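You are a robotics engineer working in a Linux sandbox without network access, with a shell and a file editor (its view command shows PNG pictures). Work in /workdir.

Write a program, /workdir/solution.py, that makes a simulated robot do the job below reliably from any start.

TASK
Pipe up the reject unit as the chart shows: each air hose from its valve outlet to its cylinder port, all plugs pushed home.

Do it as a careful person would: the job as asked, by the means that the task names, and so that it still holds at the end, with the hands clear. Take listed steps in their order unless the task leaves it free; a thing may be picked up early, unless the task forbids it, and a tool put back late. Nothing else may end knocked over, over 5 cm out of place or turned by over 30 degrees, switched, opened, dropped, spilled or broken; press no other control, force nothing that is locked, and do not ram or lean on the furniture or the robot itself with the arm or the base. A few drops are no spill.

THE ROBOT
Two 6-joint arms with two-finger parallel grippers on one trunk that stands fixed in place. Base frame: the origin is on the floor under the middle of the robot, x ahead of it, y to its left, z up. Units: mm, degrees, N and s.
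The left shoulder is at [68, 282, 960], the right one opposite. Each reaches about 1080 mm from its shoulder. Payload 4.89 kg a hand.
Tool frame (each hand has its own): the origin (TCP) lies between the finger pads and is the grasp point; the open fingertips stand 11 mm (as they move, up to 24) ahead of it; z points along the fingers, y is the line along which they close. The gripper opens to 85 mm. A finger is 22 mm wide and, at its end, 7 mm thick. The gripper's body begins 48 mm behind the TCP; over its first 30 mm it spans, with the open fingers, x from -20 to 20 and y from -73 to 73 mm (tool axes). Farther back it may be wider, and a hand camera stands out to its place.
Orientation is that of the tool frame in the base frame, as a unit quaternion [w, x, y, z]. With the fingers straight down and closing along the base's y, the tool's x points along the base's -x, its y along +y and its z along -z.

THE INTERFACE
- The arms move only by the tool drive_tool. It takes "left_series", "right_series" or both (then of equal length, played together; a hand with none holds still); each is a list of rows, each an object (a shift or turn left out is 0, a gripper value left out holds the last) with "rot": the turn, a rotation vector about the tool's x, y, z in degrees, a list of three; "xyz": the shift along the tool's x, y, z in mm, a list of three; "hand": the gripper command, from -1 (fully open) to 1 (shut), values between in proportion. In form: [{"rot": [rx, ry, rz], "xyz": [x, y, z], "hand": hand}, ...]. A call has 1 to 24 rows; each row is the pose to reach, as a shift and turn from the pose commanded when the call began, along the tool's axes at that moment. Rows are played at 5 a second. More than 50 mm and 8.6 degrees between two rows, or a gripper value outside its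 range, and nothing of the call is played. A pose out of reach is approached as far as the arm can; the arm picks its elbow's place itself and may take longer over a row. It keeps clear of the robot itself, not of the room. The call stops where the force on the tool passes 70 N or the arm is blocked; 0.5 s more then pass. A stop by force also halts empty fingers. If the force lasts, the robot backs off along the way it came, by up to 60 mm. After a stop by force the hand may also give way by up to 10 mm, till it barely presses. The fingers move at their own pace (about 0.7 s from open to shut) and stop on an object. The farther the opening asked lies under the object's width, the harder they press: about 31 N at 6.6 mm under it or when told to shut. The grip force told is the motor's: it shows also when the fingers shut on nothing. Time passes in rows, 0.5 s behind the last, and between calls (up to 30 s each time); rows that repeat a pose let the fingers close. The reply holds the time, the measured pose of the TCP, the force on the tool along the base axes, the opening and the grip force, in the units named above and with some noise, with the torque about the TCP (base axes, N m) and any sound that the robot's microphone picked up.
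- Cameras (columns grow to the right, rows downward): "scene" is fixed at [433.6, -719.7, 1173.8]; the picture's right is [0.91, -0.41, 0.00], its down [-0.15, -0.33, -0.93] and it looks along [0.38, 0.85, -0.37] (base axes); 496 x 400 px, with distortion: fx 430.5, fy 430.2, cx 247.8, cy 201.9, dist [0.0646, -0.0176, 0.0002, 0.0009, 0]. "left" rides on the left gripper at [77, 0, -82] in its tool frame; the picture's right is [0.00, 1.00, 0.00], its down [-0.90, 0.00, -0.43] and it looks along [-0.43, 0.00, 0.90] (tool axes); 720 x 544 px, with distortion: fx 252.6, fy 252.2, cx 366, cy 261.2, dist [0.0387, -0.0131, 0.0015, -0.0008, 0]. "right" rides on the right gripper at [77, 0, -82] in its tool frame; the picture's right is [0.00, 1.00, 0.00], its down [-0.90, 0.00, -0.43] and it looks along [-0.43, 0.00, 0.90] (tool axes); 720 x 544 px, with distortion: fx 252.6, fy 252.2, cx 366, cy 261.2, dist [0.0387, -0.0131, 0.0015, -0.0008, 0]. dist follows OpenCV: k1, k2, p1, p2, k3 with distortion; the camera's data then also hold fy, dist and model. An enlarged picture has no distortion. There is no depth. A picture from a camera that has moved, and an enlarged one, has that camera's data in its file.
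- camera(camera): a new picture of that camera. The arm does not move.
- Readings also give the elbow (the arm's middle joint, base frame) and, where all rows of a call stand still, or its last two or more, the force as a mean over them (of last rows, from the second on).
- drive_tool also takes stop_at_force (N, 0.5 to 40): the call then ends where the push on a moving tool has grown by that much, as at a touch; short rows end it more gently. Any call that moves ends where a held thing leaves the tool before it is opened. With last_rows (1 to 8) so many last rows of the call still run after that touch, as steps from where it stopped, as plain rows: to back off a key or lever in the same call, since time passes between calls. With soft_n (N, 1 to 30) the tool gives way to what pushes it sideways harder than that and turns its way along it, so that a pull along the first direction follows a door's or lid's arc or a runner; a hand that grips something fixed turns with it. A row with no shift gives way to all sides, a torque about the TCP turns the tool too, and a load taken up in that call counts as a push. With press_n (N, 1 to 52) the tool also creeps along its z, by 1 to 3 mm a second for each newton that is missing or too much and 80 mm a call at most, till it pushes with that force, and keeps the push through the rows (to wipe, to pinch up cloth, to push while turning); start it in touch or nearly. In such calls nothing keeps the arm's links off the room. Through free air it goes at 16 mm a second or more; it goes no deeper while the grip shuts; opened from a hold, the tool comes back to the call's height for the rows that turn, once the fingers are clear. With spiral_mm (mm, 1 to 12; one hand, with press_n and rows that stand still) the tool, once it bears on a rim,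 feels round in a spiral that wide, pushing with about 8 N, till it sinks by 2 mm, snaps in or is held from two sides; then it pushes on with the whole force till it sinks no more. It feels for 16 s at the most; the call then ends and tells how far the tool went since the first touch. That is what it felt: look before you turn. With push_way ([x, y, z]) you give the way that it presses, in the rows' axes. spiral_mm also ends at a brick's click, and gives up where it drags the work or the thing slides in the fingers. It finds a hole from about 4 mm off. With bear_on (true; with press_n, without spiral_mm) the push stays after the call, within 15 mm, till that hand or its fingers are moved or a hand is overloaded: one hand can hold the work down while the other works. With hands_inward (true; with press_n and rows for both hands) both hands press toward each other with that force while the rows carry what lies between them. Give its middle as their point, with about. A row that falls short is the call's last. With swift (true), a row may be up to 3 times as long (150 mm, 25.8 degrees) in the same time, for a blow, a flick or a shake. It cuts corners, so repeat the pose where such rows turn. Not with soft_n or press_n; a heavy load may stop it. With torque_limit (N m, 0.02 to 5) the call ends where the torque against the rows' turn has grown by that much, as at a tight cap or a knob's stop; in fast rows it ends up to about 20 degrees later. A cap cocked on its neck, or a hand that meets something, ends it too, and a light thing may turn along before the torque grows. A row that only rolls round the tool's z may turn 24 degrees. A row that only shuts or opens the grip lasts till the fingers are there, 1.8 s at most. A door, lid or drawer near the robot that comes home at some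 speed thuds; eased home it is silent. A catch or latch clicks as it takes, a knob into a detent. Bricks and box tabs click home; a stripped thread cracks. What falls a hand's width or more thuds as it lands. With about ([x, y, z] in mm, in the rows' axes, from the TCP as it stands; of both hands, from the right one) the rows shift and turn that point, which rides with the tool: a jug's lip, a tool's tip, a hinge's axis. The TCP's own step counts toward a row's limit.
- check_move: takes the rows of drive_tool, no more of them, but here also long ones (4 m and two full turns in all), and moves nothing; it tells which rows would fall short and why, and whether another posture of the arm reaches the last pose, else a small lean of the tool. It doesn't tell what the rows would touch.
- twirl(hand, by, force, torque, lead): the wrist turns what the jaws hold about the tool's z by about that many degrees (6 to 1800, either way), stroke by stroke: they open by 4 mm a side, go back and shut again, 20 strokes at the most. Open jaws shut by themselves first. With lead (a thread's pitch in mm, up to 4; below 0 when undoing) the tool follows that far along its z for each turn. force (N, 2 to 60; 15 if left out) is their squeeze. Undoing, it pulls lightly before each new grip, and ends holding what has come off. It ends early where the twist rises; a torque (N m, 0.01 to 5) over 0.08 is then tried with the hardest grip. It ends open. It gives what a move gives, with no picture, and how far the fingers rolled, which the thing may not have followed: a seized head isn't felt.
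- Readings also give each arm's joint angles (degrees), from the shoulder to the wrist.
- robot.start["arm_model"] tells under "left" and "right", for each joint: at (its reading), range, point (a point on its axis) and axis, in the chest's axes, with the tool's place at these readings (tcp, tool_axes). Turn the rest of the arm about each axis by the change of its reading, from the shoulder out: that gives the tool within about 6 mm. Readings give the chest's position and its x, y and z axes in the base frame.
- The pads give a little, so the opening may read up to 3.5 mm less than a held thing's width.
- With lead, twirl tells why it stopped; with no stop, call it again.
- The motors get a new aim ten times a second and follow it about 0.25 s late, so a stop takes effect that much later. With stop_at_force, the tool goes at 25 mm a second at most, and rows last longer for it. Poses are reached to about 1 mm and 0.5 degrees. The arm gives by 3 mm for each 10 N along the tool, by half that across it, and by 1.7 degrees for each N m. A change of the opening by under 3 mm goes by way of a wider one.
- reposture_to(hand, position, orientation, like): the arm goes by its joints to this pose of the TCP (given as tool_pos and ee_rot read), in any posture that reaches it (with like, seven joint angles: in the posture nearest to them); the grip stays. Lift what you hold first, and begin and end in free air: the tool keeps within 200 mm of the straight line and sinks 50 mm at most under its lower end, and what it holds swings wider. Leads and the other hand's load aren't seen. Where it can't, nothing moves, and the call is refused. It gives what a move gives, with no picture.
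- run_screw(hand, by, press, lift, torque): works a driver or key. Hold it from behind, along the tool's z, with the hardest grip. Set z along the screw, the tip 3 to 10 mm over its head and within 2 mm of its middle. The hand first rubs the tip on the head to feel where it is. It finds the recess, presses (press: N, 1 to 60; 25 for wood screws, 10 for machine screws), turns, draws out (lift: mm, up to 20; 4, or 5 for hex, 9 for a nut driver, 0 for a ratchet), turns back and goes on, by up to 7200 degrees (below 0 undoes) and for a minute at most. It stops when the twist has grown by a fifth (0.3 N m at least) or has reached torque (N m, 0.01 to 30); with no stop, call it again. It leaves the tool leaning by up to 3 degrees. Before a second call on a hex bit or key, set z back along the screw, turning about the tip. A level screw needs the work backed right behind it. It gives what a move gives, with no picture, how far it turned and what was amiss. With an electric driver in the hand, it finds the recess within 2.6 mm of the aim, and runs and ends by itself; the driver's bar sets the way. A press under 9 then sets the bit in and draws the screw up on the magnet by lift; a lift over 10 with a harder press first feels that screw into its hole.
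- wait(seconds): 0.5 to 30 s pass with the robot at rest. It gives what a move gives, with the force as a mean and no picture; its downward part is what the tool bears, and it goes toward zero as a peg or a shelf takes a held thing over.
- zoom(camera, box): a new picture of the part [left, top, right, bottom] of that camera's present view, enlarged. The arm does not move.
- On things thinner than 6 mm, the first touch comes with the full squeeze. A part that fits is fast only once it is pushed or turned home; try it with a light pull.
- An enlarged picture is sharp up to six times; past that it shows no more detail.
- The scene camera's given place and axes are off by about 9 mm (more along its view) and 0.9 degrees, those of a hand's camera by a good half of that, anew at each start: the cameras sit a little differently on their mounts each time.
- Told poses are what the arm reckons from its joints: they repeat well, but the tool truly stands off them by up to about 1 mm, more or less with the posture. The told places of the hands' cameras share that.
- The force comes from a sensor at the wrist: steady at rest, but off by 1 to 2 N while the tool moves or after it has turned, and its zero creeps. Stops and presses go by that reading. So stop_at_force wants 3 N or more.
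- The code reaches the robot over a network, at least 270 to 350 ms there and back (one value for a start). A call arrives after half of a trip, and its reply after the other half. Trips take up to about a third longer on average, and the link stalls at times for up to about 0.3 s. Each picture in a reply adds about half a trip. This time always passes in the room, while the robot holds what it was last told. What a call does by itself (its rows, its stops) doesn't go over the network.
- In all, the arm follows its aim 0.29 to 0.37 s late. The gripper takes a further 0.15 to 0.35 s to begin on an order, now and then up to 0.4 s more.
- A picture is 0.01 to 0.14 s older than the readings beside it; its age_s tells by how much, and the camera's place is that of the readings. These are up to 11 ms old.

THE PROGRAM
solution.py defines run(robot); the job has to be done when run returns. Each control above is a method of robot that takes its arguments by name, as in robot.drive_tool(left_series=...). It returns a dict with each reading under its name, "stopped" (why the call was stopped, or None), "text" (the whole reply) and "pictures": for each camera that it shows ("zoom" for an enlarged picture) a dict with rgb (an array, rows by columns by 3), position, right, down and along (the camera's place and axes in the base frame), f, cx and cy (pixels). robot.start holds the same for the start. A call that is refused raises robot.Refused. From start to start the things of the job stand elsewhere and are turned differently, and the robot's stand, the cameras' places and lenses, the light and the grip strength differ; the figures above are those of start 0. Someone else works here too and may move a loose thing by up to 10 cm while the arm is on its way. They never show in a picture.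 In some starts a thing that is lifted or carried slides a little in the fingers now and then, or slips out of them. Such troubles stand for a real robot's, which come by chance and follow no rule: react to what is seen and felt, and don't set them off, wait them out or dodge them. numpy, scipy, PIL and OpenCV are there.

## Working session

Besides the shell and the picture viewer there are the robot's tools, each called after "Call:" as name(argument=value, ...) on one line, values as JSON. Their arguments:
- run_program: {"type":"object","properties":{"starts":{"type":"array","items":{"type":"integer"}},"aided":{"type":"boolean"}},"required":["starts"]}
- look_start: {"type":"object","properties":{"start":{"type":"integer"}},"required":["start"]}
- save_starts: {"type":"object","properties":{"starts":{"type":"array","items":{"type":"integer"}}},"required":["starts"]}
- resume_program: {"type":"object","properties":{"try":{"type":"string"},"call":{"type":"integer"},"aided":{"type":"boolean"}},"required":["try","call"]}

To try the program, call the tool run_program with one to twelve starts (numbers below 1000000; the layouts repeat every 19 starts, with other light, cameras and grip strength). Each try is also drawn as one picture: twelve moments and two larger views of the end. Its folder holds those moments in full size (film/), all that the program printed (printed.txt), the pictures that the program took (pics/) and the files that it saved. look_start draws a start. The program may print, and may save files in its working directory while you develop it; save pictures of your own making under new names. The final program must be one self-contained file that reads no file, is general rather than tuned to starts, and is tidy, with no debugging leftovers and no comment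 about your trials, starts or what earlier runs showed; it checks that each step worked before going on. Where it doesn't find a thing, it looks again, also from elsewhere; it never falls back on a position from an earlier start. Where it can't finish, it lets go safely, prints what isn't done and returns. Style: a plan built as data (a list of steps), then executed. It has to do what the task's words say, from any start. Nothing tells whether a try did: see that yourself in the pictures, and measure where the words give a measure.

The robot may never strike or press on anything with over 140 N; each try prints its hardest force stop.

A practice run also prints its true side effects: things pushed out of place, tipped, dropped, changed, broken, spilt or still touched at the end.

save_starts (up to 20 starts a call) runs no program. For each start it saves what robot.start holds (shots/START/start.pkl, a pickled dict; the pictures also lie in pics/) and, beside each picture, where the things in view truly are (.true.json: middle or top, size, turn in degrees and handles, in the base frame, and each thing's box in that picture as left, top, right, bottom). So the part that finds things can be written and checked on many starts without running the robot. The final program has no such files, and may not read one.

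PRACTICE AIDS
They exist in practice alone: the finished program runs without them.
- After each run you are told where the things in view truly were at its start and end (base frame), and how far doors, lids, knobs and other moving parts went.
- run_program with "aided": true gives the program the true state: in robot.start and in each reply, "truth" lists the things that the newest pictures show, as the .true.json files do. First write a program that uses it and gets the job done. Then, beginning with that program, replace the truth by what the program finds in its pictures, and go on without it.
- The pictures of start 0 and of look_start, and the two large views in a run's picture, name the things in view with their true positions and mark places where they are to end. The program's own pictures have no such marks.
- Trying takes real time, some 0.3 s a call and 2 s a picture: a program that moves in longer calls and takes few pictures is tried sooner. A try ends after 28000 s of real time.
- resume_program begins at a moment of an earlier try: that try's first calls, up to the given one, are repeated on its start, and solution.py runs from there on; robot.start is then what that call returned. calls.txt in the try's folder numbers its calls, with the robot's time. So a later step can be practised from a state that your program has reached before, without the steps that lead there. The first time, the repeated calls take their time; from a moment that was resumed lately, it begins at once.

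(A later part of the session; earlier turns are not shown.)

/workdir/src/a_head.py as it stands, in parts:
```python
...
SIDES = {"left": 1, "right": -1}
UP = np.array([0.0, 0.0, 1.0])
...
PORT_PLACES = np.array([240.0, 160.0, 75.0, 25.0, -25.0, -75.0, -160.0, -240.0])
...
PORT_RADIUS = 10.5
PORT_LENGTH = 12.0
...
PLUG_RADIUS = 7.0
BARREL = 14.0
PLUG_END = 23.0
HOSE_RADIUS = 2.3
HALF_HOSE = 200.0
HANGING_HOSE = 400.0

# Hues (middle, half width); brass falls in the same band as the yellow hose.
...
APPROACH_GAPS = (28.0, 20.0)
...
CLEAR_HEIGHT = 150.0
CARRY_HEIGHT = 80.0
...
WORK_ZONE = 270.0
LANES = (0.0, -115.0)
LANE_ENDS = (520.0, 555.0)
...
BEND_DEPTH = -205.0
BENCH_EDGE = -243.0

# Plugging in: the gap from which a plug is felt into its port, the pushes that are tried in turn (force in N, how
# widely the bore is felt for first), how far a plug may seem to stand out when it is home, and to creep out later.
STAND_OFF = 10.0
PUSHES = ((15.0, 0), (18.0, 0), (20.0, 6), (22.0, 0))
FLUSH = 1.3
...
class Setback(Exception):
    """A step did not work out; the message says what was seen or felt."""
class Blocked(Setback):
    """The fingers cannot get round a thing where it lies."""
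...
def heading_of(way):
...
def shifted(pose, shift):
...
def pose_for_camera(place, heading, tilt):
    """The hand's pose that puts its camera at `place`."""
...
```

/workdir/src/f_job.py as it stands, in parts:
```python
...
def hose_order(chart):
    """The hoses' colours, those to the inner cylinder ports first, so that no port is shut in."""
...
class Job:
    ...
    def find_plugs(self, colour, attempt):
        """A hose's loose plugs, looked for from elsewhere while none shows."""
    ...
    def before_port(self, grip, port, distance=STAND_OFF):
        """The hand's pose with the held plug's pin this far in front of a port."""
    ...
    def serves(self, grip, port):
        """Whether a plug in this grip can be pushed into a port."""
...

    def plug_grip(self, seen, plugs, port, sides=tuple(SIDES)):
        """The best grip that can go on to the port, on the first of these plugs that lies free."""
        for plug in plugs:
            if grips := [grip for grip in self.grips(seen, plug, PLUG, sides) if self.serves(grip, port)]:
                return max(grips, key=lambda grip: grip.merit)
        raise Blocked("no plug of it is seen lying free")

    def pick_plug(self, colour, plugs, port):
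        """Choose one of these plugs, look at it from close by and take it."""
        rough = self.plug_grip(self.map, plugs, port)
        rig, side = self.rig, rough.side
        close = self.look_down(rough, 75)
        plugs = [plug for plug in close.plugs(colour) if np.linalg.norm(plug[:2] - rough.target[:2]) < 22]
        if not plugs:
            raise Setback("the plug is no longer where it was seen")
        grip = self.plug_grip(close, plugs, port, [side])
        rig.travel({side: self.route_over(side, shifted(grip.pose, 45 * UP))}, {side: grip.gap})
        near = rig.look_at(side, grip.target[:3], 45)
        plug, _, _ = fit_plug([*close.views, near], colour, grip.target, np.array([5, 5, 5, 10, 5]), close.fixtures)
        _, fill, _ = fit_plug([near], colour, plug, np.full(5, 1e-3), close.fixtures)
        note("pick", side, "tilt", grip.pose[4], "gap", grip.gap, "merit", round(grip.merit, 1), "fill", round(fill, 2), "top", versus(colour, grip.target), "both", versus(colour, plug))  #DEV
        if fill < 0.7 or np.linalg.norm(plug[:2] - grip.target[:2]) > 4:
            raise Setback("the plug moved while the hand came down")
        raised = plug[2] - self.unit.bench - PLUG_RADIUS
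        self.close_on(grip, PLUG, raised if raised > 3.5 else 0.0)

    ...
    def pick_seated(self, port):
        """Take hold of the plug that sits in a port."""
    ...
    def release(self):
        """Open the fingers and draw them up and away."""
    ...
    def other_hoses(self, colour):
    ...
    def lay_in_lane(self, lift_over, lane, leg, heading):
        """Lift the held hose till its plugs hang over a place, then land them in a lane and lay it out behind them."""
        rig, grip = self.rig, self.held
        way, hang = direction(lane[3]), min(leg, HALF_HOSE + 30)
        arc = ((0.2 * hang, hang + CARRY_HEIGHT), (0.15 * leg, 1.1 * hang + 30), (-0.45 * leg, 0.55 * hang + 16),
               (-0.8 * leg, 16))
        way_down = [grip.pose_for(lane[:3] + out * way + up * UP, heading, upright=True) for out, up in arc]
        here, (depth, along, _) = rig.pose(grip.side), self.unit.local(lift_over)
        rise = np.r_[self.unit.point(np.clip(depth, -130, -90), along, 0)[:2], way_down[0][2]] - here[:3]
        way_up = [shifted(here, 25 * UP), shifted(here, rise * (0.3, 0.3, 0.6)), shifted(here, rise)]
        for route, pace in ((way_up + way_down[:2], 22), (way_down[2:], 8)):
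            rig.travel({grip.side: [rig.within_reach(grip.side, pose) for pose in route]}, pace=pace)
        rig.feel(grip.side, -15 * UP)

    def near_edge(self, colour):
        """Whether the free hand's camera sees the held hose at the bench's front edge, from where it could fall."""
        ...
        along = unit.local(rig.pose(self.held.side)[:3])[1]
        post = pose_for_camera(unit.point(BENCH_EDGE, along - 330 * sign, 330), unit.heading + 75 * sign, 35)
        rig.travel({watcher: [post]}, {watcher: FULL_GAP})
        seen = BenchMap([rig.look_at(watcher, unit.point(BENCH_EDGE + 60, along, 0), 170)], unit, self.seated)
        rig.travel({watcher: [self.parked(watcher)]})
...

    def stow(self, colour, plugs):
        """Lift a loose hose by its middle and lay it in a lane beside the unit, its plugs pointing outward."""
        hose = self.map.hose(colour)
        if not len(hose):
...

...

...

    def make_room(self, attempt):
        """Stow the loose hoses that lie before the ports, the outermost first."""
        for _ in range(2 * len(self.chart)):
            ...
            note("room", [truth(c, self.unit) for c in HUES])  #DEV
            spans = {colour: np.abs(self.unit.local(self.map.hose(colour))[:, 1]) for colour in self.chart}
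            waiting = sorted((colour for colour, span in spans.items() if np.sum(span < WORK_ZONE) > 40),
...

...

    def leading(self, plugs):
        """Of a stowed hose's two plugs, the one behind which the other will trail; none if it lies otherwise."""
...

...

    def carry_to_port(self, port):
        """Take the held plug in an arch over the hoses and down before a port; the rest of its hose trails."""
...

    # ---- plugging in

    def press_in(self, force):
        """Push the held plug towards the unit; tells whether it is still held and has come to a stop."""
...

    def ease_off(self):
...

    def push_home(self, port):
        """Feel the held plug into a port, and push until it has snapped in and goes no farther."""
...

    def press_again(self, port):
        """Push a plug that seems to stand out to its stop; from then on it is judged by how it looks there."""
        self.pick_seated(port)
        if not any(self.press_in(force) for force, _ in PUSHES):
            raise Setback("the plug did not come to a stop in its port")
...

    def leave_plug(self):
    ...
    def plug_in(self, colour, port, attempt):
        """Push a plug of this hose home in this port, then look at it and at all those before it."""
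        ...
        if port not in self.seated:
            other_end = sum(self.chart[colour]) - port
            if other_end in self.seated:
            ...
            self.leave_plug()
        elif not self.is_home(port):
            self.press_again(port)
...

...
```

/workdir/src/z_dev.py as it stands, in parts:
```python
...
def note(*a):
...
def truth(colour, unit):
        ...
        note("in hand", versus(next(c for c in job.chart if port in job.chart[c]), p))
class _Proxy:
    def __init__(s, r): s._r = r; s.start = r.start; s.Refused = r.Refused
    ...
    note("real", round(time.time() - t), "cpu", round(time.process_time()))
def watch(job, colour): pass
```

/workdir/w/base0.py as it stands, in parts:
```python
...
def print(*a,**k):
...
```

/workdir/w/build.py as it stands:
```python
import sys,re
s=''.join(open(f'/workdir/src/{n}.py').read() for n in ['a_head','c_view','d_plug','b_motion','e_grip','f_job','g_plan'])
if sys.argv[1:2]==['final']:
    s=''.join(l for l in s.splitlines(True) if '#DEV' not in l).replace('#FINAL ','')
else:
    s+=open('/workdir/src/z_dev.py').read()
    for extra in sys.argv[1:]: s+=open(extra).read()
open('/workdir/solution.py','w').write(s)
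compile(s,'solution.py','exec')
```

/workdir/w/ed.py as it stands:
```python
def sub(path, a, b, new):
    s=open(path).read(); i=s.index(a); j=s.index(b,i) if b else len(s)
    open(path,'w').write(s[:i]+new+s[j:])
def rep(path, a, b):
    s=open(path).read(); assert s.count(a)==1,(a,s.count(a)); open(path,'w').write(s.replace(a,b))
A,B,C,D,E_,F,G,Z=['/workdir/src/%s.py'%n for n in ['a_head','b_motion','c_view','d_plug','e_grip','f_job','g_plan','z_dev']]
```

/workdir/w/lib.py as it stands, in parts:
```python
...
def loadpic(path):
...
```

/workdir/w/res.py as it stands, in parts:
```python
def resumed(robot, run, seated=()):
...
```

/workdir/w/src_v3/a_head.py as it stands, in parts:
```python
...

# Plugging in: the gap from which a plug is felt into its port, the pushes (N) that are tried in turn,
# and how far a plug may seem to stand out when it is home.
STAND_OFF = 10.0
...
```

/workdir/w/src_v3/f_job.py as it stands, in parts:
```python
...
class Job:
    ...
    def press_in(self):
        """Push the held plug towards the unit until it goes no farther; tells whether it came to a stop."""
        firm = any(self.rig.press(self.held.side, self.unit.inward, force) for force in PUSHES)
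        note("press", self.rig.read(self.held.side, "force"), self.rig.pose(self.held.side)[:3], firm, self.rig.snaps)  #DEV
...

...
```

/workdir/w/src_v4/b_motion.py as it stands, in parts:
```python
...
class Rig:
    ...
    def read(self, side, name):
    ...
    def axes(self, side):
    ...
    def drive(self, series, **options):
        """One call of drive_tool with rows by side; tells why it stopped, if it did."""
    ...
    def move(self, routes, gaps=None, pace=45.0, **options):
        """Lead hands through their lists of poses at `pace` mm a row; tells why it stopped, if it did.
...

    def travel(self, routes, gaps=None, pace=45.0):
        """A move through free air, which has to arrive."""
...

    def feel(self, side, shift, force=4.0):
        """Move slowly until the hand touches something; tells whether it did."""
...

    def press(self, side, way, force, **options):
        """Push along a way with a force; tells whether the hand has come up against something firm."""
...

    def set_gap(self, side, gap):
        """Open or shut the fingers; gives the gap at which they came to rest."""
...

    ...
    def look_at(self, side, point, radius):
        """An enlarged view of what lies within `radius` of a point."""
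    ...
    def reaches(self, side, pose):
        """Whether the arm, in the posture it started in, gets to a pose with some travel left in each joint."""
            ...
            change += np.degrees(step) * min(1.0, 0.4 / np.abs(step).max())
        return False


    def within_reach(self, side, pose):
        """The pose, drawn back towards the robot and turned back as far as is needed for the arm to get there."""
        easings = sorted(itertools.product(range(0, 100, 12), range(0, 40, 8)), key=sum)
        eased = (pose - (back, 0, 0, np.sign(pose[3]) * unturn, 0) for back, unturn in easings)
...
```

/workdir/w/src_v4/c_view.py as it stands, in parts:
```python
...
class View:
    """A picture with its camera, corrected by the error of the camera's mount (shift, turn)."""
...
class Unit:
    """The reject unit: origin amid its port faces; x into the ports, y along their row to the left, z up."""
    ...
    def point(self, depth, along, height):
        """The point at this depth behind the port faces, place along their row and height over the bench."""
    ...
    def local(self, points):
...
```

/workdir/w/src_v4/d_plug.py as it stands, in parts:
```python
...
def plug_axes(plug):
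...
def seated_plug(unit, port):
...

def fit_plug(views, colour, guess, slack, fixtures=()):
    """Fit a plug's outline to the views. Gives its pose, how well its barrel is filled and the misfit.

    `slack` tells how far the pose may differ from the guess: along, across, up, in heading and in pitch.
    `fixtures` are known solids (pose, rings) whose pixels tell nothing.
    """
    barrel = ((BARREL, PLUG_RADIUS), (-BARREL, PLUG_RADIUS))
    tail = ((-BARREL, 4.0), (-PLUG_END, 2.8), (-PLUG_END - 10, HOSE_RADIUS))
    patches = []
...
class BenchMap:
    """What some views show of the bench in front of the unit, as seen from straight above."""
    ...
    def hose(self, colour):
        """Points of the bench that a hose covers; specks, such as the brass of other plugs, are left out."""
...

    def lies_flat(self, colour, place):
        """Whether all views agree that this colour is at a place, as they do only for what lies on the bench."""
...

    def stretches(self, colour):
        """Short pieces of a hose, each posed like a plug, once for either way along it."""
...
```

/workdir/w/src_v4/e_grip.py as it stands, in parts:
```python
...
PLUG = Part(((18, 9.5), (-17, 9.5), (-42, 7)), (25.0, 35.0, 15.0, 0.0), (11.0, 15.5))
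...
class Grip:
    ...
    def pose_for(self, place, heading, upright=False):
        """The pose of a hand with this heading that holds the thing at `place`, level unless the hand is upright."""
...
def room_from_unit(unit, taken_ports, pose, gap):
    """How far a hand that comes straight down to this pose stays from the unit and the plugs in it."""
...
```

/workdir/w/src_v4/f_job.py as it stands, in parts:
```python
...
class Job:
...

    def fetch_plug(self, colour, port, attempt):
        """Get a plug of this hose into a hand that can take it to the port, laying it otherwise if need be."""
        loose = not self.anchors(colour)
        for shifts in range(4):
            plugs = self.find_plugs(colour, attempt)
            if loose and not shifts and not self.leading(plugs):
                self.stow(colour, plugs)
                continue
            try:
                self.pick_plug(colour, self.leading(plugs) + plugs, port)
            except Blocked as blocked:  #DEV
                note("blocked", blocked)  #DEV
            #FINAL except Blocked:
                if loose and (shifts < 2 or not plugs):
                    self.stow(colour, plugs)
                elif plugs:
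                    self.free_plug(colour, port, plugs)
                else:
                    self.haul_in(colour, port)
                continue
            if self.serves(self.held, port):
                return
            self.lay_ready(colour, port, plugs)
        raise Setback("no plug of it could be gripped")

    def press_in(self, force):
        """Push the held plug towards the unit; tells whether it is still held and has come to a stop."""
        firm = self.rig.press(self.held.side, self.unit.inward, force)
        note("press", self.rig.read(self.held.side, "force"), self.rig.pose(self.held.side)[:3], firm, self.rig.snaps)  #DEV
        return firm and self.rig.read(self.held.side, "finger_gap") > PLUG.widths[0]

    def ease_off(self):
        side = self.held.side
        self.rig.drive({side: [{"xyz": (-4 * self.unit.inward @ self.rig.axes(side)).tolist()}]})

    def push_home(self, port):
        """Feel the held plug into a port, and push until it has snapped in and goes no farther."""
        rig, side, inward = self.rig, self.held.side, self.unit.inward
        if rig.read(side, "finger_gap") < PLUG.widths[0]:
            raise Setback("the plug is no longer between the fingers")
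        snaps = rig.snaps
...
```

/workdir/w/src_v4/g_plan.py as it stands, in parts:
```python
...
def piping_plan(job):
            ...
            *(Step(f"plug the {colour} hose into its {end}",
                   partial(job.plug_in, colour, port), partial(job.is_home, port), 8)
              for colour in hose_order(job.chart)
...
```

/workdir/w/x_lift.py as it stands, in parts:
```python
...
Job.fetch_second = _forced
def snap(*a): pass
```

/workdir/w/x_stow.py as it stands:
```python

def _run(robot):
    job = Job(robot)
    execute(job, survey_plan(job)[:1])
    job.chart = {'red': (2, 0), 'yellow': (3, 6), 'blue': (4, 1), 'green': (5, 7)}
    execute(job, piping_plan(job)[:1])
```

View /workdir/w/a.png

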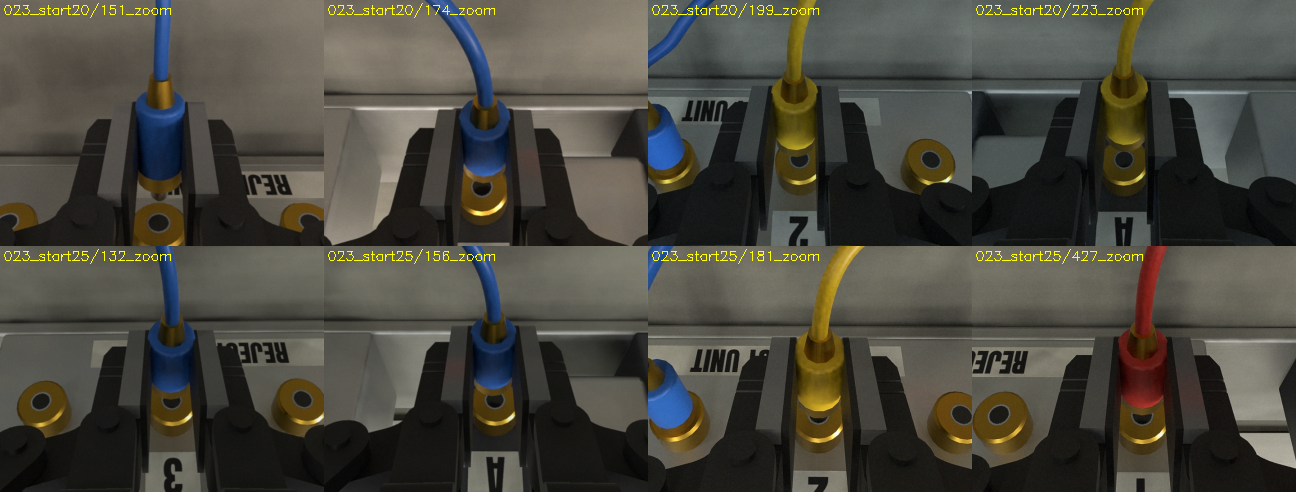

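```bash
cd /workdir && cat > w/t9.py <<'E'
exec(open('/workdir/w/lib.py').read())
R=[]
for run in sorted(glob.glob('/workdir/runs/023*')):
    L=open(run+'/log.txt').read().splitlines()
    l=[l for l in L if '] unit' in l][-1];n=[float(x) for x in re.findall(r'-?\d+\.\d*(?:e-?\d+)?',l.split('unit')[1])]
    unit=Unit(n[:3],n[3]);m={'left':np.array(n[4:10]),'right':np.array(n[10:16])}
    out=[]
    for l in L:
        if '] survey' in l: colour=l.split()[4]
        if '] pick' in l: side=l.split()[4]; tilt=l.split()[6]
        if 'in hand' in l:
            p=re.search(r' p(\d+)\]',l).group(1); v=View(loadpic(f'{run}/pics/{p}_zoom'),side,m[side])
            port=np.argmin(abs(PORT_PLACES-unit.local(v.place)[1])); g=seated_plug(unit,port); g[:3]-=19*unit.inward
            t=[float(x) for x in re.findall(r'-?\d+\.?\d*',l.split('in hand')[1])]
            fx=[(seated_plug(unit, q), ((BARREL, PORT_RADIUS), (BARREL + PORT_LENGTH, PORT_RADIUS))) for q in range(8)]
            f,fill,c=fit_plug([v],colour,g,np.array([2,2,3,2,12]),fx)
            d=(f[:3]-g[:3])@plug_axes(g)
            R.append([*(d+t[:3]),f[4]-t[5],fill]); out.append('%s %.1f,%.1f p%.0f/%d'%(colour[0],d[0]+t[0],d[2]+t[2],f[4],t[5]))
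    print(run[-2:],' | '.join(out))
R=np.array(R);print(R.mean(0),R.std(0),R.min(0))
E
python3 w/t9.py; grep -n 'survey red' runs/027_start16/log.txt | cut -c1-150
```

```text
20 b 1.1,-3.1 p8/0 | b 1.8,1.8 p30/1 | y 0.5,3.4 p39/1 | y -0.9,3.5 p34/0 | r 1.2,2.0 p48/0 | r 1.5,2.0 p37/1 | g 2.9,2.1 p40/0 | g 3.8,1.3 p39/0
21 b 1.6,2.9 p43/0 | b 2.0,2.7 p36/0 | y -0.8,3.8 p40/0 | y -0.5,4.3 p32/0 | r 0.4,3.6 p41/1 | r -0.2,3.7 p49/0 | g 4.8,1.0 p40/0 | g 4.8,0.4 p38/0
22 b 2.2,1.4 p40/0 | b 1.5,1.7 p32/0 | y -2.1,3.5 p38/1 | y -1.0,3.8 p32/0 | r -0.1,1.6 p51/0 | r 0.8,1.8 p27/0 | g 2.2,0.6 p41/0 | g 4.0,0.2 p40/-1
25 b 0.8,3.5 p42/0 | b 1.7,3.3 p33/0 | y -1.6,4.7 p33/0 | r 0.3,3.7 p40/0 | r 0.1,3.9 p49/0 | g 3.6,1.0 p40/1 | g 4.7,0.5 p37/0
27 b 1.1,0.6 p41/0 | b 2.1,-0.4 p32/2 | r -0.0,1.0 p50/3 | r 1.8,0.9 p39/1 | g 5.3,-1.6 p36/0 | g 5.5,-2.5 p37/-1
29 b 0.4,2.2 p38/0 | b 0.3,2.5 p31/1 | y -2.3,4.0 p42/1 | y -1.9,4.1 p35/0 | r 0.7,2.0 p41/0 | r 1.6,2.1 p36/-1 | g 2.4,0.9 p39/0 | g 3.6,0.5 p40/0
33 b -0.4,3.7 p50/0 | b 1.8,3.4 p34/0 | y -1.1,5.3 p38/0 | y -1.0,5.1 p32/3 | r 0.1,5.1 p40/0 | r 1.1,4.1 p38/0 | g 1.0,3.2 p50/4 | g 3.9,1.5 p36/2
36 b -0.5,2.8 p41/0 | b 1.8,0.6 p33/0 | y -2.6,4.0 p40/0 | y -1.0,2.7 p35/0 | r -0.8,2.5 p42/0 | r 0.9,0.2 p36/1 | g 4.0,-0.4 p39/0 | g 3.7,0.2 p37/1
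[ 1.19  0.25  2.14 37.75  0.96] [1.98 0.67 1.8  6.49 0.04] [-2.64 -1.27 -3.11  7.56  0.89]
268:[799 t2315 p869] survey red [([-59., 515.,  94.]), ([-98., 548.,  86.])] T(-58 516 7 h94 t90) (-98 549 7 h86 t90)
274:[821 t2369 p891] survey red [([-129.,  386.,  100.])] T(-13 75 48 h0 t90) (-129 387 7 h100 t90)
281:[845 t2442 p916] survey red [([-101.,  337.,  103.])] T(-13 75 48 h0 t89) (-102 337 9 h102 t80)
292:[875 t2523 p946] survey red [([-97., 246.,  48.])] T(-13 75 48 h0 t89) (-96 248 7 h47 t89)
300:[901 t2600 p973] survey red [([-103.,  344.,   94.])] T(-13 75 48 h0 t89) (-103 345 10 h98 t77)
311:[931 t2689 p998] survey red [] T(-13 75 48 h0 t90) (-101 255 7 h53 t88)
312:[934 t2694 p998] survey red [([-108.,  250., -145.])] T(-13 75 48 h0 t90) (-101 255 7 h53 t88)
320:[960 t2770 p998] survey red [([-102.,  344.,   94.])] T(-13 75 48 h0 t90) (-102 344 10 h99 t78)
331:[990 t2849 p998] survey red [([-94., 244.,  37.])] T(-13 75 48 h0 t90) (-93 244 7 h38 t88)
```

```bash
cd /workdir && python3 - <<'E'
exec(open('/workdir/w/ed.py').read())
rep(D,'def fit_plug(views, colour, guess, slack, fixtures=()):','def fit_plug(views, colour, guess, slack, fixtures, straight=10.0):')
rep(D,'(-PLUG_END - 10, HOSE_RADIUS))','(-PLUG_END - straight, HOSE_RADIUS))')
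rep(D,'''    `fixtures` are known solids (pose, rings) whose pixels tell nothing.
''','''    `fixtures` are known solids (pose, rings) whose pixels tell nothing.
    `straight` is how much of the hose behind the plug is taken to be in line with it.
''')
E
sed -i 's/np.array(\[2,2,3,2,12\]),fx)/np.array([2,2,3,2,12]),fx,45)/' w/t9.py; python3 w/t9.py
```

```text
20 b 3.4,-6.1 p29/0 | b 3.8,-2.5 p3/1 | y 3.9,1.7 p36/1 | y 1.9,1.4 p27/0 | r 5.3,0.3 p46/0 | r 4.8,0.3 p42/1 | g 6.0,0.8 p37/0 | g 7.3,-0.2 p36/0
21 b 5.0,1.2 p37/0 | b 3.8,-2.8 p-3/0 | y 3.3,1.4 p32/0 | y 2.9,-1.1 p1/0 | r 3.7,2.0 p40/1 | r 4.0,2.1 p45/0 | g 7.3,0.0 p42/0 | g 8.2,-1.0 p41/0
22 b 5.4,-0.4 p34/0 | b 3.4,-4.2 p-5/0 | y 1.1,1.0 p22/1 | y 2.8,-0.5 p10/0 | r 4.0,0.1 p52/0 | r 3.3,-3.9 p-6/0 | g 5.2,-0.6 p37/0 | g 6.8,-1.0 p49/-1
25 b 2.5,3.1 p69/0 | b 3.9,1.3 p22/0 | y 2.9,-0.3 p9/0 | r 3.1,2.3 p41/0 | r 4.1,2.3 p39/0 | g 6.4,-0.3 p49/1 | g 7.8,-0.8 p41/0
27 b 4.1,-0.9 p41/0 | b 4.0,-4.1 p5/2 | r 2.9,-0.3 p53/3 | r 5.7,-1.1 p35/1 | g 7.6,-2.9 p31/0 | g 8.2,-3.8 p42/-1
29 b 4.3,0.2 p33/0 | b 3.5,-2.8 p2/1 | y 1.2,2.5 p39/1 | y 0.7,0.6 p11/0 | r 3.9,0.5 p39/0 | r 5.9,-0.8 p23/-1 | g 5.3,-0.7 p32/0 | g 6.4,-0.6 p48/0
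33 b 2.3,2.5 p54/0 | b 4.4,1.3 p23/0 | y 3.3,1.7 p19/0 | y 2.3,-2.0 p-7/3 | r 4.5,2.6 p27/0 | r 5.1,1.6 p26/0 | g 3.8,1.8 p52/4 | g 6.5,0.4 p40/2
36 b 2.4,1.4 p45/0 | b 4.6,-3.7 p8/0 | y -0.0,2.7 p45/0 | y 1.7,1.1 p33/0 | r 1.7,1.3 p50/0 | r 3.6,-1.1 p37/1 | g 6.4,-1.3 p44/0 | g 6.9,-1.1 p42/1
[ 4.28  0.25 -0.15 31.23  0.97] [ 1.9   0.86  2.   17.17  0.04] [ -0.    -1.73  -6.12 -10.18   0.89]
```

```bash
cd /workdir && cat > w/t9.py <<'E'
exec(open('/workdir/w/ed.py').read())
rep(D,'slack, fixtures, straight=10.0):','slack, fixtures):')
rep(D,'(-PLUG_END - straight, HOSE_RADIUS))','(-PLUG_END - 10, HOSE_RADIUS))')
rep(D,'''    `straight` is how much of the hose behind the plug is taken to be in line with it.
''','')
sub(D,'    def lies_flat','    def stretches','')
rep(A,'LANES = (0.0, -115.0)','LANES = (-115.0, 0.0)')
sub(B,'    def travel(','    def feel(','''    def is_at(self, side, pose):
        miss = self.pose(side) - pose
        return np.linalg.norm(miss[:3]) < 3.5 and np.abs(miss[3:]).max() < 3

    def travel(self, routes, gaps=None, pace=45.0):
        """A move through free air, which has to arrive."""
        for _ in range(3):
            if stopped := self.move(routes, gaps, pace):
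                raise Setback(f"a move was cut short: {stopped}")
            routes = {side: route[-1:] for side, route in routes.items() if not self.is_at(side, route[-1])}
            if not routes:
                return
        raise Setback(f"the {' and '.join(routes)} hand did not get to its place")

''')
sub(B,'    def press(','    def set_gap(','''    def press(self, side, way, force, tilt=0.0, **options):
        """Push along a way with a force, tilting meanwhile; tells whether the hand has come up against something firm."""
        rows = [{"rot": [0, -tilt * min(row / 8, 1), 0]} for row in range(16)]
        self.drive({side: rows}, press_n=force, push_way=(way @ self.axes(side)).tolist(), **options)
        return -self.read(side, "force") @ way > force - 3

''')
rep(B,'''        return False


    def within''','''        return False

    def within''')
rep(B,'range(0, 100, 12)','range(0, 150, 12)')
rep(F,'''        post = pose_for_camera(unit.point(BENCH_EDGE, along - 330 * sign, 330), unit.heading + 75 * sign, 35)''',
'''        post = pose_for_camera(unit.point(BENCH_EDGE - 20, along - 290 * sign, 330), unit.heading + 30 * sign, 10)''')
sub(F,'''        seen = BenchMap([rig.look_at(watcher''','''    def stow''','''        seen = BenchMap([rig.look_at(watcher, unit.point(BENCH_EDGE + 40, along, 0), 170)], unit, self.seated)
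        rig.travel({watcher: [shifted(post, -200 * sign * unit.leftward)]})
        note("edge", np.sort(unit.local(seen.hose(colour))[:, 0])[20:21], truth(colour, unit))  #DEV
        return np.sum(np.abs(unit.local(seen.hose(colour))[:, 0] - BENCH_EDGE - 16) < 12) > 20

''')
rep(F,'''        arc = ((0.2 * hang, hang + CARRY_HEIGHT), (0.15 * leg, 1.1 * hang + 30), (-0.45 * leg, 0.55 * hang + 16),
               (-0.8 * leg, 16))
        way_down = [grip.pose_for(lane[:3] + out * way + up * UP, heading, upright=True) for out, up in arc]
''','''        arc = ((0, 1.35), (0, 1.1), (0.05, 0.9), (0.5, 0.77), (0.87, 0.45), (1.0, 0))
        way_down = [grip.pose_for(lane[:3] + (35 - back * leg) * way + (up * hang + 16) * UP, heading, upright=True)
                    for back, up in arc]
''')
rep(F,'''((way_up + way_down[:2], 22), (way_down[2:], 8))''','''((way_up + way_down[:2], 16), (way_down[2:3], 2), (way_down[3:], 8))''')
sub(F,'''    def plug_grip(''','''    def pick_plug(''','''    def plug_grip(self, seen, plugs, port, sides=tuple(SIDES)):
        """The best grip on one of these plugs, preferring one that can go on to the port."""
        grips = [grip for plug in plugs for grip in self.grips(seen, plug, PLUG, sides)]
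        if not grips:
            raise Blocked("no plug of it is seen lying free")
        return max(grips, key=lambda grip: grip.merit + 30 * self.serves(grip, port))

''')
rep(F,'''        """Stow the loose hoses that lie before the ports, the outermost first."""''','''        """Stow the hoses that lie before the ports, the outermost first; the one to be connected first may stay."""''')
rep(F,'''[:, 1]) for colour in self.chart}''','''[:, 1])
                     for colour in hose_order(self.chart)[1:]}''')
sub(F,'''    def leading(''','''    def carry_to_port(''','''    def fetch_plug(self, colour, port, attempt):
        """Get a plug of this hose into a hand that can take it to the port; gives the loose plugs as they lay."""
        for _ in range(3):
            plugs, anchor = self.find_plugs(colour, attempt), self.anchor(colour)
            try:
                self.pick_plug(colour, plugs, port)
            except Blocked as blocked:  #DEV
                note("blocked", blocked)  #DEV
            #FINAL except Blocked:
                if anchor is None:
                    self.stow(colour, plugs)
                else:
                    self.replug(colour, anchor, plugs)
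                continue
            if self.serves(self.held, port):
                return plugs
            self.hand_over(colour, port, anchor)
        raise Setback("no plug of it could be gripped")

    def anchor(self, colour):
        """The port in which one end of a hose sits, or None."""
        return next((port for port in self.chart[colour] if port in self.seated), None)

    def hand_over(self, colour, port, anchor):
        """Lay the held plug on a clear place near its port, for the other hand to take."""
        unit, grip = self.unit, self.held
        root = unit.local(grip.target[:3])[1] if anchor is None else PORT_PLACES[anchor]
        taken = [unit.point(depth, PORT_PLACES[end], PLUG_RADIUS) for end in self.seated for depth in (-30, -60, -90)]
        obstacles, options = cKDTree(np.vstack([self.other_hoses(colour), *taken, unit.origin])), []
        for depth, along in itertools.product((-60, -85, -110, -135), range(-330, 331, 15)):
            if 110 < np.hypot(depth, along - root) < 270:
                place = unit.point(depth, along, PLUG_RADIUS)
                merit = min(obstacles.query(place)[0], 60) - abs(along - PORT_PLACES[port]) / 6 - abs(depth + 85) / 10
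                options.append((merit, grip.pose_for(place + 16 * UP, heading_of((depth - BEND_DEPTH, along - root)))))
        for _, pose in sorted(options, key=lambda option: -option[0]):
            if (all(self.rig.reaches(grip.side, station) for station in self.arch_to(pose))
                    and room_from_unit(unit, self.seated, pose, max(APPROACH_GAPS)) > 6):
                note("lay", unit.local(pose[:3]), pose[3])  #DEV
                self.carry_to(pose)
                self.rig.feel(grip.side, -15 * UP)
                return self.release()
        raise Setback("there is no clear place for the plug")

    def replug(self, colour, anchor, plugs):
        """Bring a loose plug that cannot be gripped into the open: unplug the hose's other end and plug it anew."""
        ends = [plug[:3] for plug in plugs] or self.map.hose(colour)
        root = self.unit.point(-60, PORT_PLACES[anchor], 0)
        self.pick_seated(anchor)
        del self.seated[anchor]
        self.rig.travel({self.held.side: [self.before_port(self.held, anchor, 2 * STAND_OFF)]}, pace=3)
        self.hoist_to(colour, anchor, max(ends, key=lambda end: np.linalg.norm(end - root), default=root))
        self.push_home(anchor)

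    def hoist_to(self, colour, port, far_end):
        """Lift a hose by the held plug till its far end hangs, land that in the open and go down before a port."""
        rig, unit, grip, along = self.rig, self.unit, self.held, PORT_PLACES[port]
        obstacles = cKDTree(np.vstack([self.other_hoses(colour), far_end]))
        places = [unit.point(depth, along + np.copysign(out, along), 0)
                  for out in (270, 245, 295, 220) for depth in (-100, -80, -120)]
        landing = max(places, key=lambda place: min(obstacles.query(place)[0], 70))
        note("lift", colour, unit.local(far_end), unit.local(landing))  #DEV
        front, ahead = unit.point(-50, along, 0), HANGING_BACK * unit.inward

        def over(place, share):
            return rig.within_reach(grip.side, grip.pose_for(place + share * HANGING_HOSE * UP, unit.heading))

        start, lift_off = shifted(rig.pose(grip.side), CLEAR_HEIGHT * UP), over(far_end + ahead, 0.85)
        legs = ((16, start, lift_off),
                (8, over(far_end + ahead, 1.22), over(landing + ahead, 1.22), over(landing + ahead, 1.0)),
                (8, over(0.65 * landing + 0.35 * front + ahead / 2, 0.85), over(0.2 * landing + 0.8 * front, 0.6),
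                 over(front, 0.35), self.before_port(grip, port)))
        for pace, *route in legs:
            rig.travel({grip.side: route}, pace=pace)

    def arch_to(self, pose):
        """A way over the hoses for a plug that was just picked up."""
        unit, start = self.unit, self.held.pose
        (depth, first, _), (last_depth, last, _) = unit.local(np.array([start[:3], pose[:3]]))
        low = CARRY_HEIGHT + 20
        top = low + 0.25 * abs(last - first)
        arch = ((np.clip(depth, -140, -70), 0.3, top), (-80, 0.6, top), (min(last_depth, -60), 1.0, low))
        return [shifted(start, 60 * UP),
                *(np.r_[unit.point(back, first + share * (last - first), height), (start + share * (pose - start))[3:]]
                  for back, share, height in arch), pose]

''')
sub(F,'''    def carry_to_port(''','''    # ---- plugging in''','''    def carry_to(self, pose):
        self.rig.travel({self.held.side: self.arch_to(pose)}, pace=16)

''')
rep(A,'''HANGING_HOSE = 400.0
''','''
# A hose that hangs from a level plug: how far below that plug's middle it ends, and how far behind it.
HANGING_HOSE = 400.0
HANGING_BACK = 55.0
''')
sub(F,'''            other_end = sum(''','''        elif not self.is_home''','''            plugs = self.fetch_plug(colour, port, attempt)
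            if self.anchor(colour) is None:
                far_plug = max(plugs, key=lambda plug: np.linalg.norm((plug - self.held.target)[:3]))
                self.hoist_to(colour, port, far_plug[:3])
            else:
                self.carry_to(self.before_port(self.held, port))
            self.push_home(port)
''')
sub(F,'''    def push_home(''','''    def press_again(''','''    def seek_bore(self, port):
        """Feel round for the bore with a plug that sits askew in the fingers, then tilt it into line."""
        rig, side, inward = self.rig, self.held.side, self.unit.inward
        self.ease_off()
        rig.press(side, inward, PUSHES[0], spiral_mm=6)
        rise = (rig.pose(side) - self.before_port(self.held, port))[2]
        note("spiral", rig.pose(side)[:3] - self.before_port(self.held, port, -9)[:3], rig.reply["stopped"], rig.snaps)  #DEV
        mouth = (self.unit.ports[port] - rig.pose(side)[:3]) @ rig.axes(side)
        rig.press(side, inward, PUSHES[0] / 2, float(np.clip(np.degrees(rise / BARREL), -12, 12)), about=mouth.tolist())

    def push_home(self, port):
        """Feel the held plug into a port, push until it has snapped in and goes no farther, and leave it."""
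        rig, side, inward = self.rig, self.held.side, self.unit.inward
        if rig.read(side, "finger_gap") < PLUG.widths[0]:
            raise Setback("the plug is no longer between the fingers")
        snaps = rig.snaps
        self.allowed[port] = -np.inf
        rig.feel(side, (STAND_OFF + 16) * inward)
        note("felt", rig.pose(side)[:3] - self.before_port(self.held, port, -9)[:3])  #DEV
        for turn_number, force in enumerate(PUSHES):
            if turn_number == 2 and rig.snaps == snaps:
                self.seek_bore(port)
            if self.press_in(force) and rig.snaps > snaps:
                break
        if rig.snaps == snaps:
            rig.travel({side: [shifted(rig.pose(side), -(STAND_OFF + 18) * inward)]}, pace=5)
            raise Setback("the plug did not snap into its port")
        self.allowed[port] = FLUSH
        self.leave_plug()

''')
rep(A,'''the pushes that are tried in turn (force in N, how
# widely the bore is felt for first), how far a plug may seem to stand out when it is home, and to creep out later.''','''the pushes (N) that are tried in turn,
# how far a plug may seem to stand out when it is home, and to creep out later.''')
rep(A,'PUSHES = ((15.0, 0), (18.0, 0), (20.0, 6), (22.0, 0))','PUSHES = (15.0, 18.0, 18.0, 22.0)')
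rep(F,'for force, _ in PUSHES)','for force in PUSHES)')
rep(G,'partial(job.is_home, port), 8)','partial(job.is_home, port), 6)')
sub(Z,'def snap(','class _Proxy','')
rep(Z,'def watch(job, colour): pass\n','')
E
python3 w/t9.py && cat > w/x1.py <<'E'

def _run(robot):
    job = resumed(robot, '027_start16', (1, 2, 3, 4))
    job.plug_in('red', 0, 0)
E
python3 w/build.py w/x_stow.py
```

```text
(no output)
```

Call:
run_program(starts=[20,22,25,27,15,7], aided=true)

```text
start 20: the program ran to its end; ended at 245 s after 87 calls; force stops 0; side effects: none; picture: runs/029_start20/film.png
truly, at the start (base frame, mm): red air hose middle [814.0, 198.0, 743.0]; red hose plug middle [798.0, 83.0, 747.0], turned -177.0 degrees; red hose plug middle [842.0, 85.0, 747.0], turned -177.0 degrees; yellow air hose middle [737.0, 247.0, 743.0]; yellow hose plug middle [677.0, 147.0, 747.0], turned 160.0 degrees; yellow hose plug middle [718.0, 132.0, 747.0], turned 160.0 degrees; blue air hose middle [845.0, -148.0, 765.0]; blue hose plug middle [794.0, -53.0, 747.0], turned 21.0 degrees; blue hose plug middle [835.0, -37.0, 747.0], turned 21.0 degrees; green air hose middle [747.0, -317.0, 743.0]; green hose plug middle [696.0, -212.0, 747.0], turned 15.0 degrees; green hose plug middle [739.0, -201.0, 747.0], turned 15.0 degrees
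truly, at the end (base frame, mm): red air hose middle [851.0, 430.0, 743.0]; red hose plug middle [906.0, 535.0, 747.0], turned -2.0 degrees; red hose plug middle [829.0, 548.0, 747.0], turned -15.0 degrees; yellow air hose middle [735.0, 434.0, 743.0]; yellow hose plug middle [809.0, 524.0, 747.0], turned -11.0 degrees; yellow hose plug middle [729.0, 559.0, 747.0], turned -14.0 degrees; blue air hose middle [845.0, -148.0, 765.0]; blue hose plug middle [794.0, -53.0, 747.0], turned 21.0 degrees; blue hose plug middle [835.0, -37.0, 747.0], turned 21.0 degrees; green air hose middle [851.0, -429.0, 743.0]; green hose plug middle [914.0, -522.0, 747.0], turned -174.0 degrees; green hose plug middle [834.0, -557.0, 747.0], turned -171.0 degrees

start 22: the program ran to its end; ended at 243 s after 87 calls; force stops 0; side effects: none; picture: runs/029_start22/film.png
truly, at the start (base frame, mm): red air hose middle [795.0, 238.0, 743.0]; red hose plug middle [745.0, 145.0, 747.0], turned 145.0 degrees; red hose plug middle [780.0, 120.0, 747.0], turned 145.0 degrees; yellow air hose middle [694.0, 176.0, 743.0]; yellow hose plug middle [640.0, 73.0, 747.0], turned 163.0 degrees; yellow hose plug middle [682.0, 60.0, 747.0], turned 163.0 degrees; blue air hose middle [702.0, -214.0, 743.0]; blue hose plug middle [719.0, -99.0, 747.0], turned -19.0 degrees; blue hose plug middle [760.0, -113.0, 747.0], turned -19.0 degrees; green air hose middle [722.0, -339.0, 743.0]; green hose plug middle [648.0, -249.0, 747.0], turned 28.0 degrees; green hose plug middle [687.0, -228.0, 747.0], turned 29.0 degrees
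truly, at the end (base frame, mm): red air hose middle [815.0, 434.0, 743.0]; red hose plug middle [890.0, 499.0, 747.0], turned -52.0 degrees; red hose plug middle [853.0, 560.0, 747.0], turned -38.0 degrees; yellow air hose middle [684.0, 434.0, 743.0]; yellow hose plug middle [760.0, 525.0, 747.0], turned -15.0 degrees; yellow hose plug middle [680.0, 558.0, 747.0], turned -17.0 degrees; blue air hose middle [705.0, -215.0, 743.0]; blue hose plug middle [719.0, -99.0, 747.0], turned -19.0 degrees; blue hose plug middle [761.0, -113.0, 747.0], turned -18.0 degrees; green air hose middle [804.0, -430.0, 743.0]; green hose plug middle [866.0, -521.0, 747.0], turned -171.0 degrees; green hose plug middle [798.0, -558.0, 747.0], turned -170.0 degrees

start 25: the program ran to its end; ended at 239 s after 87 calls; force stops 0; side effects: none; picture: runs/029_start25/film.png
truly, at the start (base frame, mm): red air hose middle [827.0, 194.0, 743.0]; red hose plug middle [790.0, 83.0, 747.0], turned 173.0 degrees; red hose plug middle [834.0, 78.0, 747.0], turned 173.0 degrees; yellow air hose middle [733.0, 312.0, 743.0]; yellow hose plug middle [680.0, 208.0, 747.0], turned 164.0 degrees; yellow hose plug middle [722.0, 196.0, 747.0], turned 164.0 degrees; blue air hose middle [843.0, -184.0, 743.0]; blue hose plug middle [805.0, -74.0, 747.0], turned 8.0 degrees; blue hose plug middle [848.0, -67.0, 747.0], turned 8.0 degrees; green air hose middle [734.0, -286.0, 743.0]; green hose plug middle [707.0, -173.0, 747.0], turned 2.0 degrees; green hose plug middle [752.0, -172.0, 747.0], turned 2.0 degrees
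truly, at the end (base frame, mm): red air hose middle [867.0, 434.0, 743.0]; red hose plug middle [918.0, 527.0, 747.0], turned -8.0 degrees; red hose plug middle [874.0, 560.0, 747.0], turned -10.0 degrees; yellow air hose middle [739.0, 430.0, 743.0]; yellow hose plug middle [829.0, 514.0, 747.0], turned -21.0 degrees; yellow hose plug middle [730.0, 557.0, 747.0], turned -15.0 degrees; blue air hose middle [843.0, -184.0, 743.0]; blue hose plug middle [805.0, -74.0, 747.0], turned 8.0 degrees; blue hose plug middle [848.0, -67.0, 747.0], turned 8.0 degrees; green air hose middle [855.0, -429.0, 743.0]; green hose plug middle [915.0, -522.0, 747.0], turned -180.0 degrees; green hose plug middle [838.0, -556.0, 747.0], turned -167.0 degrees; hose chart middle [1087.0, -23.0, 873.0], turned -90.0 degrees

start 27: the program ran to its end; ended at 243 s after 87 calls; force stops 0; side effects: none; picture: runs/029_start27/film.png
truly, at the start (base frame, mm): red air hose middle [838.0, 294.0, 743.0]; red hose plug middle [797.0, 185.0, 747.0], turned 170.0 degrees; red hose plug middle [840.0, 177.0, 747.0], turned 170.0 degrees; yellow air hose middle [689.0, 308.0, 743.0]; yellow hose plug middle [682.0, 192.0, 747.0], turned -173.0 degrees; yellow hose plug middle [725.0, 197.0, 747.0], turned -173.0 degrees; blue air hose middle [801.0, -275.0, 743.0]; blue hose plug middle [764.0, -165.0, 747.0], turned 7.0 degrees; blue hose plug middle [808.0, -159.0, 747.0], turned 7.0 degrees; green air hose middle [724.0, -276.0, 743.0]; green hose plug middle [659.0, -180.0, 747.0], turned 23.0 degrees; green hose plug middle [700.0, -163.0, 747.0], turned 23.0 degrees
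truly, at the end (base frame, mm): red air hose middle [851.0, 379.0, 743.0]; red hose plug middle [913.0, 480.0, 747.0], turned -5.0 degrees; red hose plug middle [825.0, 500.0, 747.0], turned -13.0 degrees; yellow air hose middle [735.0, 383.0, 743.0]; yellow hose plug middle [788.0, 486.0, 747.0], turned -3.0 degrees; yellow hose plug middle [724.0, 503.0, 747.0], turned -13.0 degrees; blue air hose middle [801.0, -275.0, 743.0]; blue hose plug middle [764.0, -165.0, 747.0], turned 7.0 degrees; blue hose plug middle [808.0, -159.0, 747.0], turned 7.0 degrees; green air hose middle [851.0, -478.0, 743.0]; green hose plug middle [914.0, -572.0, 747.0], turned -174.0 degrees; green hose plug middle [835.0, -604.0, 747.0], turned -169.0 degrees; hose chart middle [1087.0, -140.0, 873.0], turned -90.0 degrees

start 15: the program ran to its end; ended at 241 s after 87 calls; force stops 0; side effects: none; picture: runs/029_start15/film.png
truly, at the start (base frame, mm): red air hose middle [775.0, 94.0, 743.0]; red hose plug middle [727.0, -11.0, 747.0], turned 166.0 degrees; red hose plug middle [769.0, -22.0, 747.0], turned 166.0 degrees; yellow air hose middle [666.0, 83.0, 743.0]; yellow hose plug middle [643.0, -31.0, 747.0], turned 180.0 degrees; yellow hose plug middle [687.0, -31.0, 747.0], turned 180.0 degrees; blue air hose middle [720.0, -284.0, 746.0]; blue hose plug middle [698.0, -166.0, 747.0], turned -16.0 degrees; blue hose plug middle [740.0, -178.0, 747.0], turned -16.0 degrees; green air hose middle [747.0, -363.0, 743.0]; green hose plug middle [685.0, -264.0, 747.0], turned 21.0 degrees; green hose plug middle [727.0, -248.0, 747.0], turned 21.0 degrees
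truly, at the end (base frame, mm): red air hose middle [819.0, 335.0, 743.0]; red hose plug middle [869.0, 430.0, 747.0], turned -11.0 degrees; red hose plug middle [828.0, 460.0, 747.0], turned -11.0 degrees; yellow air hose middle [682.0, 332.0, 743.0]; yellow hose plug middle [731.0, 439.0, 747.0], turned -3.0 degrees; yellow hose plug middle [670.0, 449.0, 747.0], turned -15.0 degrees; blue air hose middle [723.0, -287.0, 743.0]; blue hose plug middle [701.0, -166.0, 747.0], turned -14.0 degrees; blue hose plug middle [741.0, -183.0, 747.0], turned -13.0 degrees; green air hose middle [805.0, -531.0, 743.0]; green hose plug middle [870.0, -627.0, 747.0], turned -173.0 degrees; green hose plug middle [791.0, -655.0, 747.0], turned -168.0 degrees

start 7: the program ran to its end; ended at 239 s after 86 calls; force stops 0; side effects: none; picture: runs/029_start7/film.png
truly, at the start (base frame, mm): red air hose middle [834.0, 270.0, 743.0]; red hose plug middle [779.0, 169.0, 747.0], turned 160.0 degrees; red hose plug middle [819.0, 154.0, 747.0], turned 160.0 degrees; yellow air hose middle [727.0, 180.0, 743.0]; yellow hose plug middle [732.0, 63.0, 747.0], turned -167.0 degrees; yellow hose plug middle [774.0, 73.0, 747.0], turned -167.0 degrees; blue air hose middle [741.0, -183.0, 743.0]; blue hose plug middle [661.0, -93.0, 747.0], turned 16.0 degrees; blue hose plug middle [703.0, -82.0, 747.0], turned 16.0 degrees; green air hose middle [714.0, -346.0, 743.0]; green hose plug middle [699.0, -231.0, 747.0], turned -3.0 degrees; green hose plug middle [743.0, -234.0, 747.0], turned -3.0 degrees
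truly, at the end (base frame, mm): red air hose middle [867.0, 451.0, 743.0]; red hose plug middle [903.0, 554.0, 747.0], turned -15.0 degrees; red hose plug middle [889.0, 569.0, 747.0], turned -16.0 degrees; yellow air hose middle [731.0, 434.0, 743.0]; yellow hose plug middle [782.0, 540.0, 747.0], turned -8.0 degrees; yellow hose plug middle [726.0, 551.0, 747.0], turned -17.0 degrees; blue air hose middle [741.0, -183.0, 743.0]; blue hose plug middle [661.0, -93.0, 747.0], turned 16.0 degrees; blue hose plug middle [703.0, -82.0, 747.0], turned 16.0 degrees; green air hose middle [853.0, -429.0, 743.0]; green hose plug middle [908.0, -532.0, 747.0], turned -178.0 degrees; green hose plug middle [829.0, -550.0, 747.0], turned -169.0 degrees; hose chart middle [1110.0, 98.0, 873.0], turned -98.0 degrees
```

```bash
cd /workdir; cat > w/stows.sh <<'E'
for d in runs/$1*; do echo -n "${d##*start}: "; grep '] edge' $d/log.txt | sed 's/.*edge//; s/ [0-9]* h/ h/g; s/ t90//g; s/T//' | tr '\n' ' '; echo;  echo -n '   '; grep '] room' $d/log.txt | tail -1 | sed "s/.*room//; s/ [0-9]* h/ h/g; s/ t90//g; s/[T']//g"; grep SETB $d/log.txt; done
E
sh w/stows.sh 029
```

```text
15:  [] (47 -518 h-92) (-23 -553 h-77)  [-40.] (56 531 h80) (15 561 h79)  [-174.] (-81 538 h87) (-143 549 h73) 
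    [(57 531 h79) (16 561 h79), (-81 540 h87) (-142 550 h75), (56 -526 h-83) (-23 -554 h-78), (-112 -65 h76) (-72 -82 h77)]
20:  [] (47 -517 h-95) (-28 -557 h-81)  [-177.] (-66 511 h96) (-135 558 h76)  [-72.] (41 531 h90) (-34 544 h68) 
    [(42 534 h88) (-35 547 h75), (-55 523 h79) (-135 558 h76), (52 -523 h-84) (-28 -558 h-81), (-69 -54 h111) (-28 -38 h111)]
22:  [] (48 -515 h-93) (-17 -558 h-81)  [] (75 495 h48) (42 561 h51)  [-176.] (-62 512 h91) (-129 557 h72) 
    [(79 498 h38) (43 559 h52), (-50 525 h75) (-130 558 h73), (51 -522 h-81) (-17 -558 h-80), (-94 -99 h71) (-52 -113 h72)]
25:  [-174.] (-37 510 h69) (-133 558 h75)  [] (46 -519 h-94) (-25 -554 h-77)  [] (53 526 h81) (8 563 h82) 
    [(55 527 h82) (11 560 h80), (-34 514 h69) (-133 558 h75), (51 -522 h-90) (-26 -556 h-77), (-58 -74 h98) (-15 -67 h98)]
27:  [-171.] (-76 533 h89) (-139 553 h76)  [-68.] (49 527 h90) (-38 548 h73)  [] (48 -516 h-92) (-27 -553 h-79) 
    [(50 530 h85) (-38 550 h77), (-75 536 h87) (-139 553 h77), (52 -522 h-84) (-27 -554 h-79), (-99 -115 h97) (-55 -109 h97)]
7:  [] (41 -531 h-91) (-35 -549 h-76)  [-41.] (37 535 h79) (24 558 h88)  [-171.] (-80 538 h84) (-135 551 h72) 
    [(42 554 h75) (28 569 h74), (-79 540 h82) (-135 551 h73), (43 -532 h-88) (-36 -550 h-79), (-202 -92 h106) (-160 -82 h106)]
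```

```bash
cd /workdir && python3 w/build.py w/res.py w/x1.py; sed -i "s/(1, 2, 3, 4))/(4,))/; s/'red', 0, 0/'blue', 1, 0/" w/x1.py; python3 w/build.py w/res.py w/x1.py
```

```text
(no output)
```

Call:
resume_program(try="027_start16", call=151, aided=true)

```text
start 16: the program ran to its end; ended at 489 s after 26 calls; force stops 0; side effects: none; picture: runs/030_start16/film.png
truly, at the start (base frame, mm): red air hose middle [764.0, 129.0, 743.0]; red hose plug middle [688.0, 37.0, 747.0], turned 166.0 degrees; red hose plug middle [730.0, 27.0, 747.0], turned 166.0 degrees; yellow air hose middle [688.0, 263.0, 743.0]; yellow hose plug middle [712.0, 149.0, 747.0], turned -157.0 degrees; yellow hose plug middle [752.0, 166.0, 747.0], turned -157.0 degrees; blue air hose middle [777.0, -232.0, 743.0]; blue hose plug middle [782.0, -112.0, 747.0], turned -29.0 degrees; blue hose plug middle [820.0, -134.0, 747.0], turned -29.0 degrees; green air hose middle [724.0, -338.0, 743.0]; green hose plug middle [706.0, -224.0, 747.0], turned -2.0 degrees; green hose plug middle [750.0, -225.0, 747.0], turned -2.0 degrees
truly, at the end (base frame, mm): red air hose middle [759.0, 377.0, 745.0]; red hose plug middle [811.0, 456.0, 747.0], turned 23.0 degrees; red hose plug middle [766.0, 501.0, 747.0], turned 1.0 degrees; yellow air hose middle [850.0, 388.0, 743.0]; yellow hose plug middle [903.0, 492.0, 747.0], turned -3.0 degrees; yellow hose plug middle [846.0, 506.0, 747.0], turned -20.0 degrees; blue air hose middle [766.0, 16.0, 776.0]; blue hose plug middle [850.0, 110.0, 788.0], turned 89.0 degrees; blue hose plug middle [849.0, -75.0, 789.0], turned -90.0 degrees; green air hose middle [752.0, -484.0, 744.0]; green hose plug middle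 [794.0, -571.0, 747.0], turned 141.0 degrees; green hose plug middle [709.0, -608.0, 747.0], turned -173.0 degrees; hose chart middle [1135.0, -171.0, 873.0], turned -102.0 degrees
```

```bash
cd /workdir && cat runs/030*/log.txt | grep -v '!! F1. None' | cut -c1-200; python3 w/build.py
```

```text
[3 t412 p193] survey blue [([-124., -251.,  -63.])] T(-123 -252 9 h123 t98) (-14 -25 49 h0 t87)
[7 t424 p197] pick right tilt 25.0 gap 28.0 merit 36.1 fill 0.98 top (-0.9 0.1 -1.8 h172 p0/8) both (-0.8 0.0 -0.2 h173 p7/8)
[11 t432 p197] touch True -0.4 raised 0.0 gap 13.7 40.9
[14 t446 p197] felt [-11.5  -0.2  -1.2]
[15 t450 p197] press [-15.3  -2.2  -1.5] [827.7 110.5 807.6] True 0
[16 t454 p197] press [-18.6  -2.3  -1.1] [827.9 110.7 807.3] True 0
[18 t470 p197] spiral [-1.7  0.2 -1.2] stopped in row 16 (right hand): it sank and bears again, or is held from two sides; the commanded pose is now the measured one 1
[20 t478 p197] press [-16.4  -2.7   1.4] [838.6 110.6 809.7] True 1
[26 t487 p218] shortfalls {1: (0.2), 4: (0.5)}
[26 t487 p218] real 115 cpu 7
```

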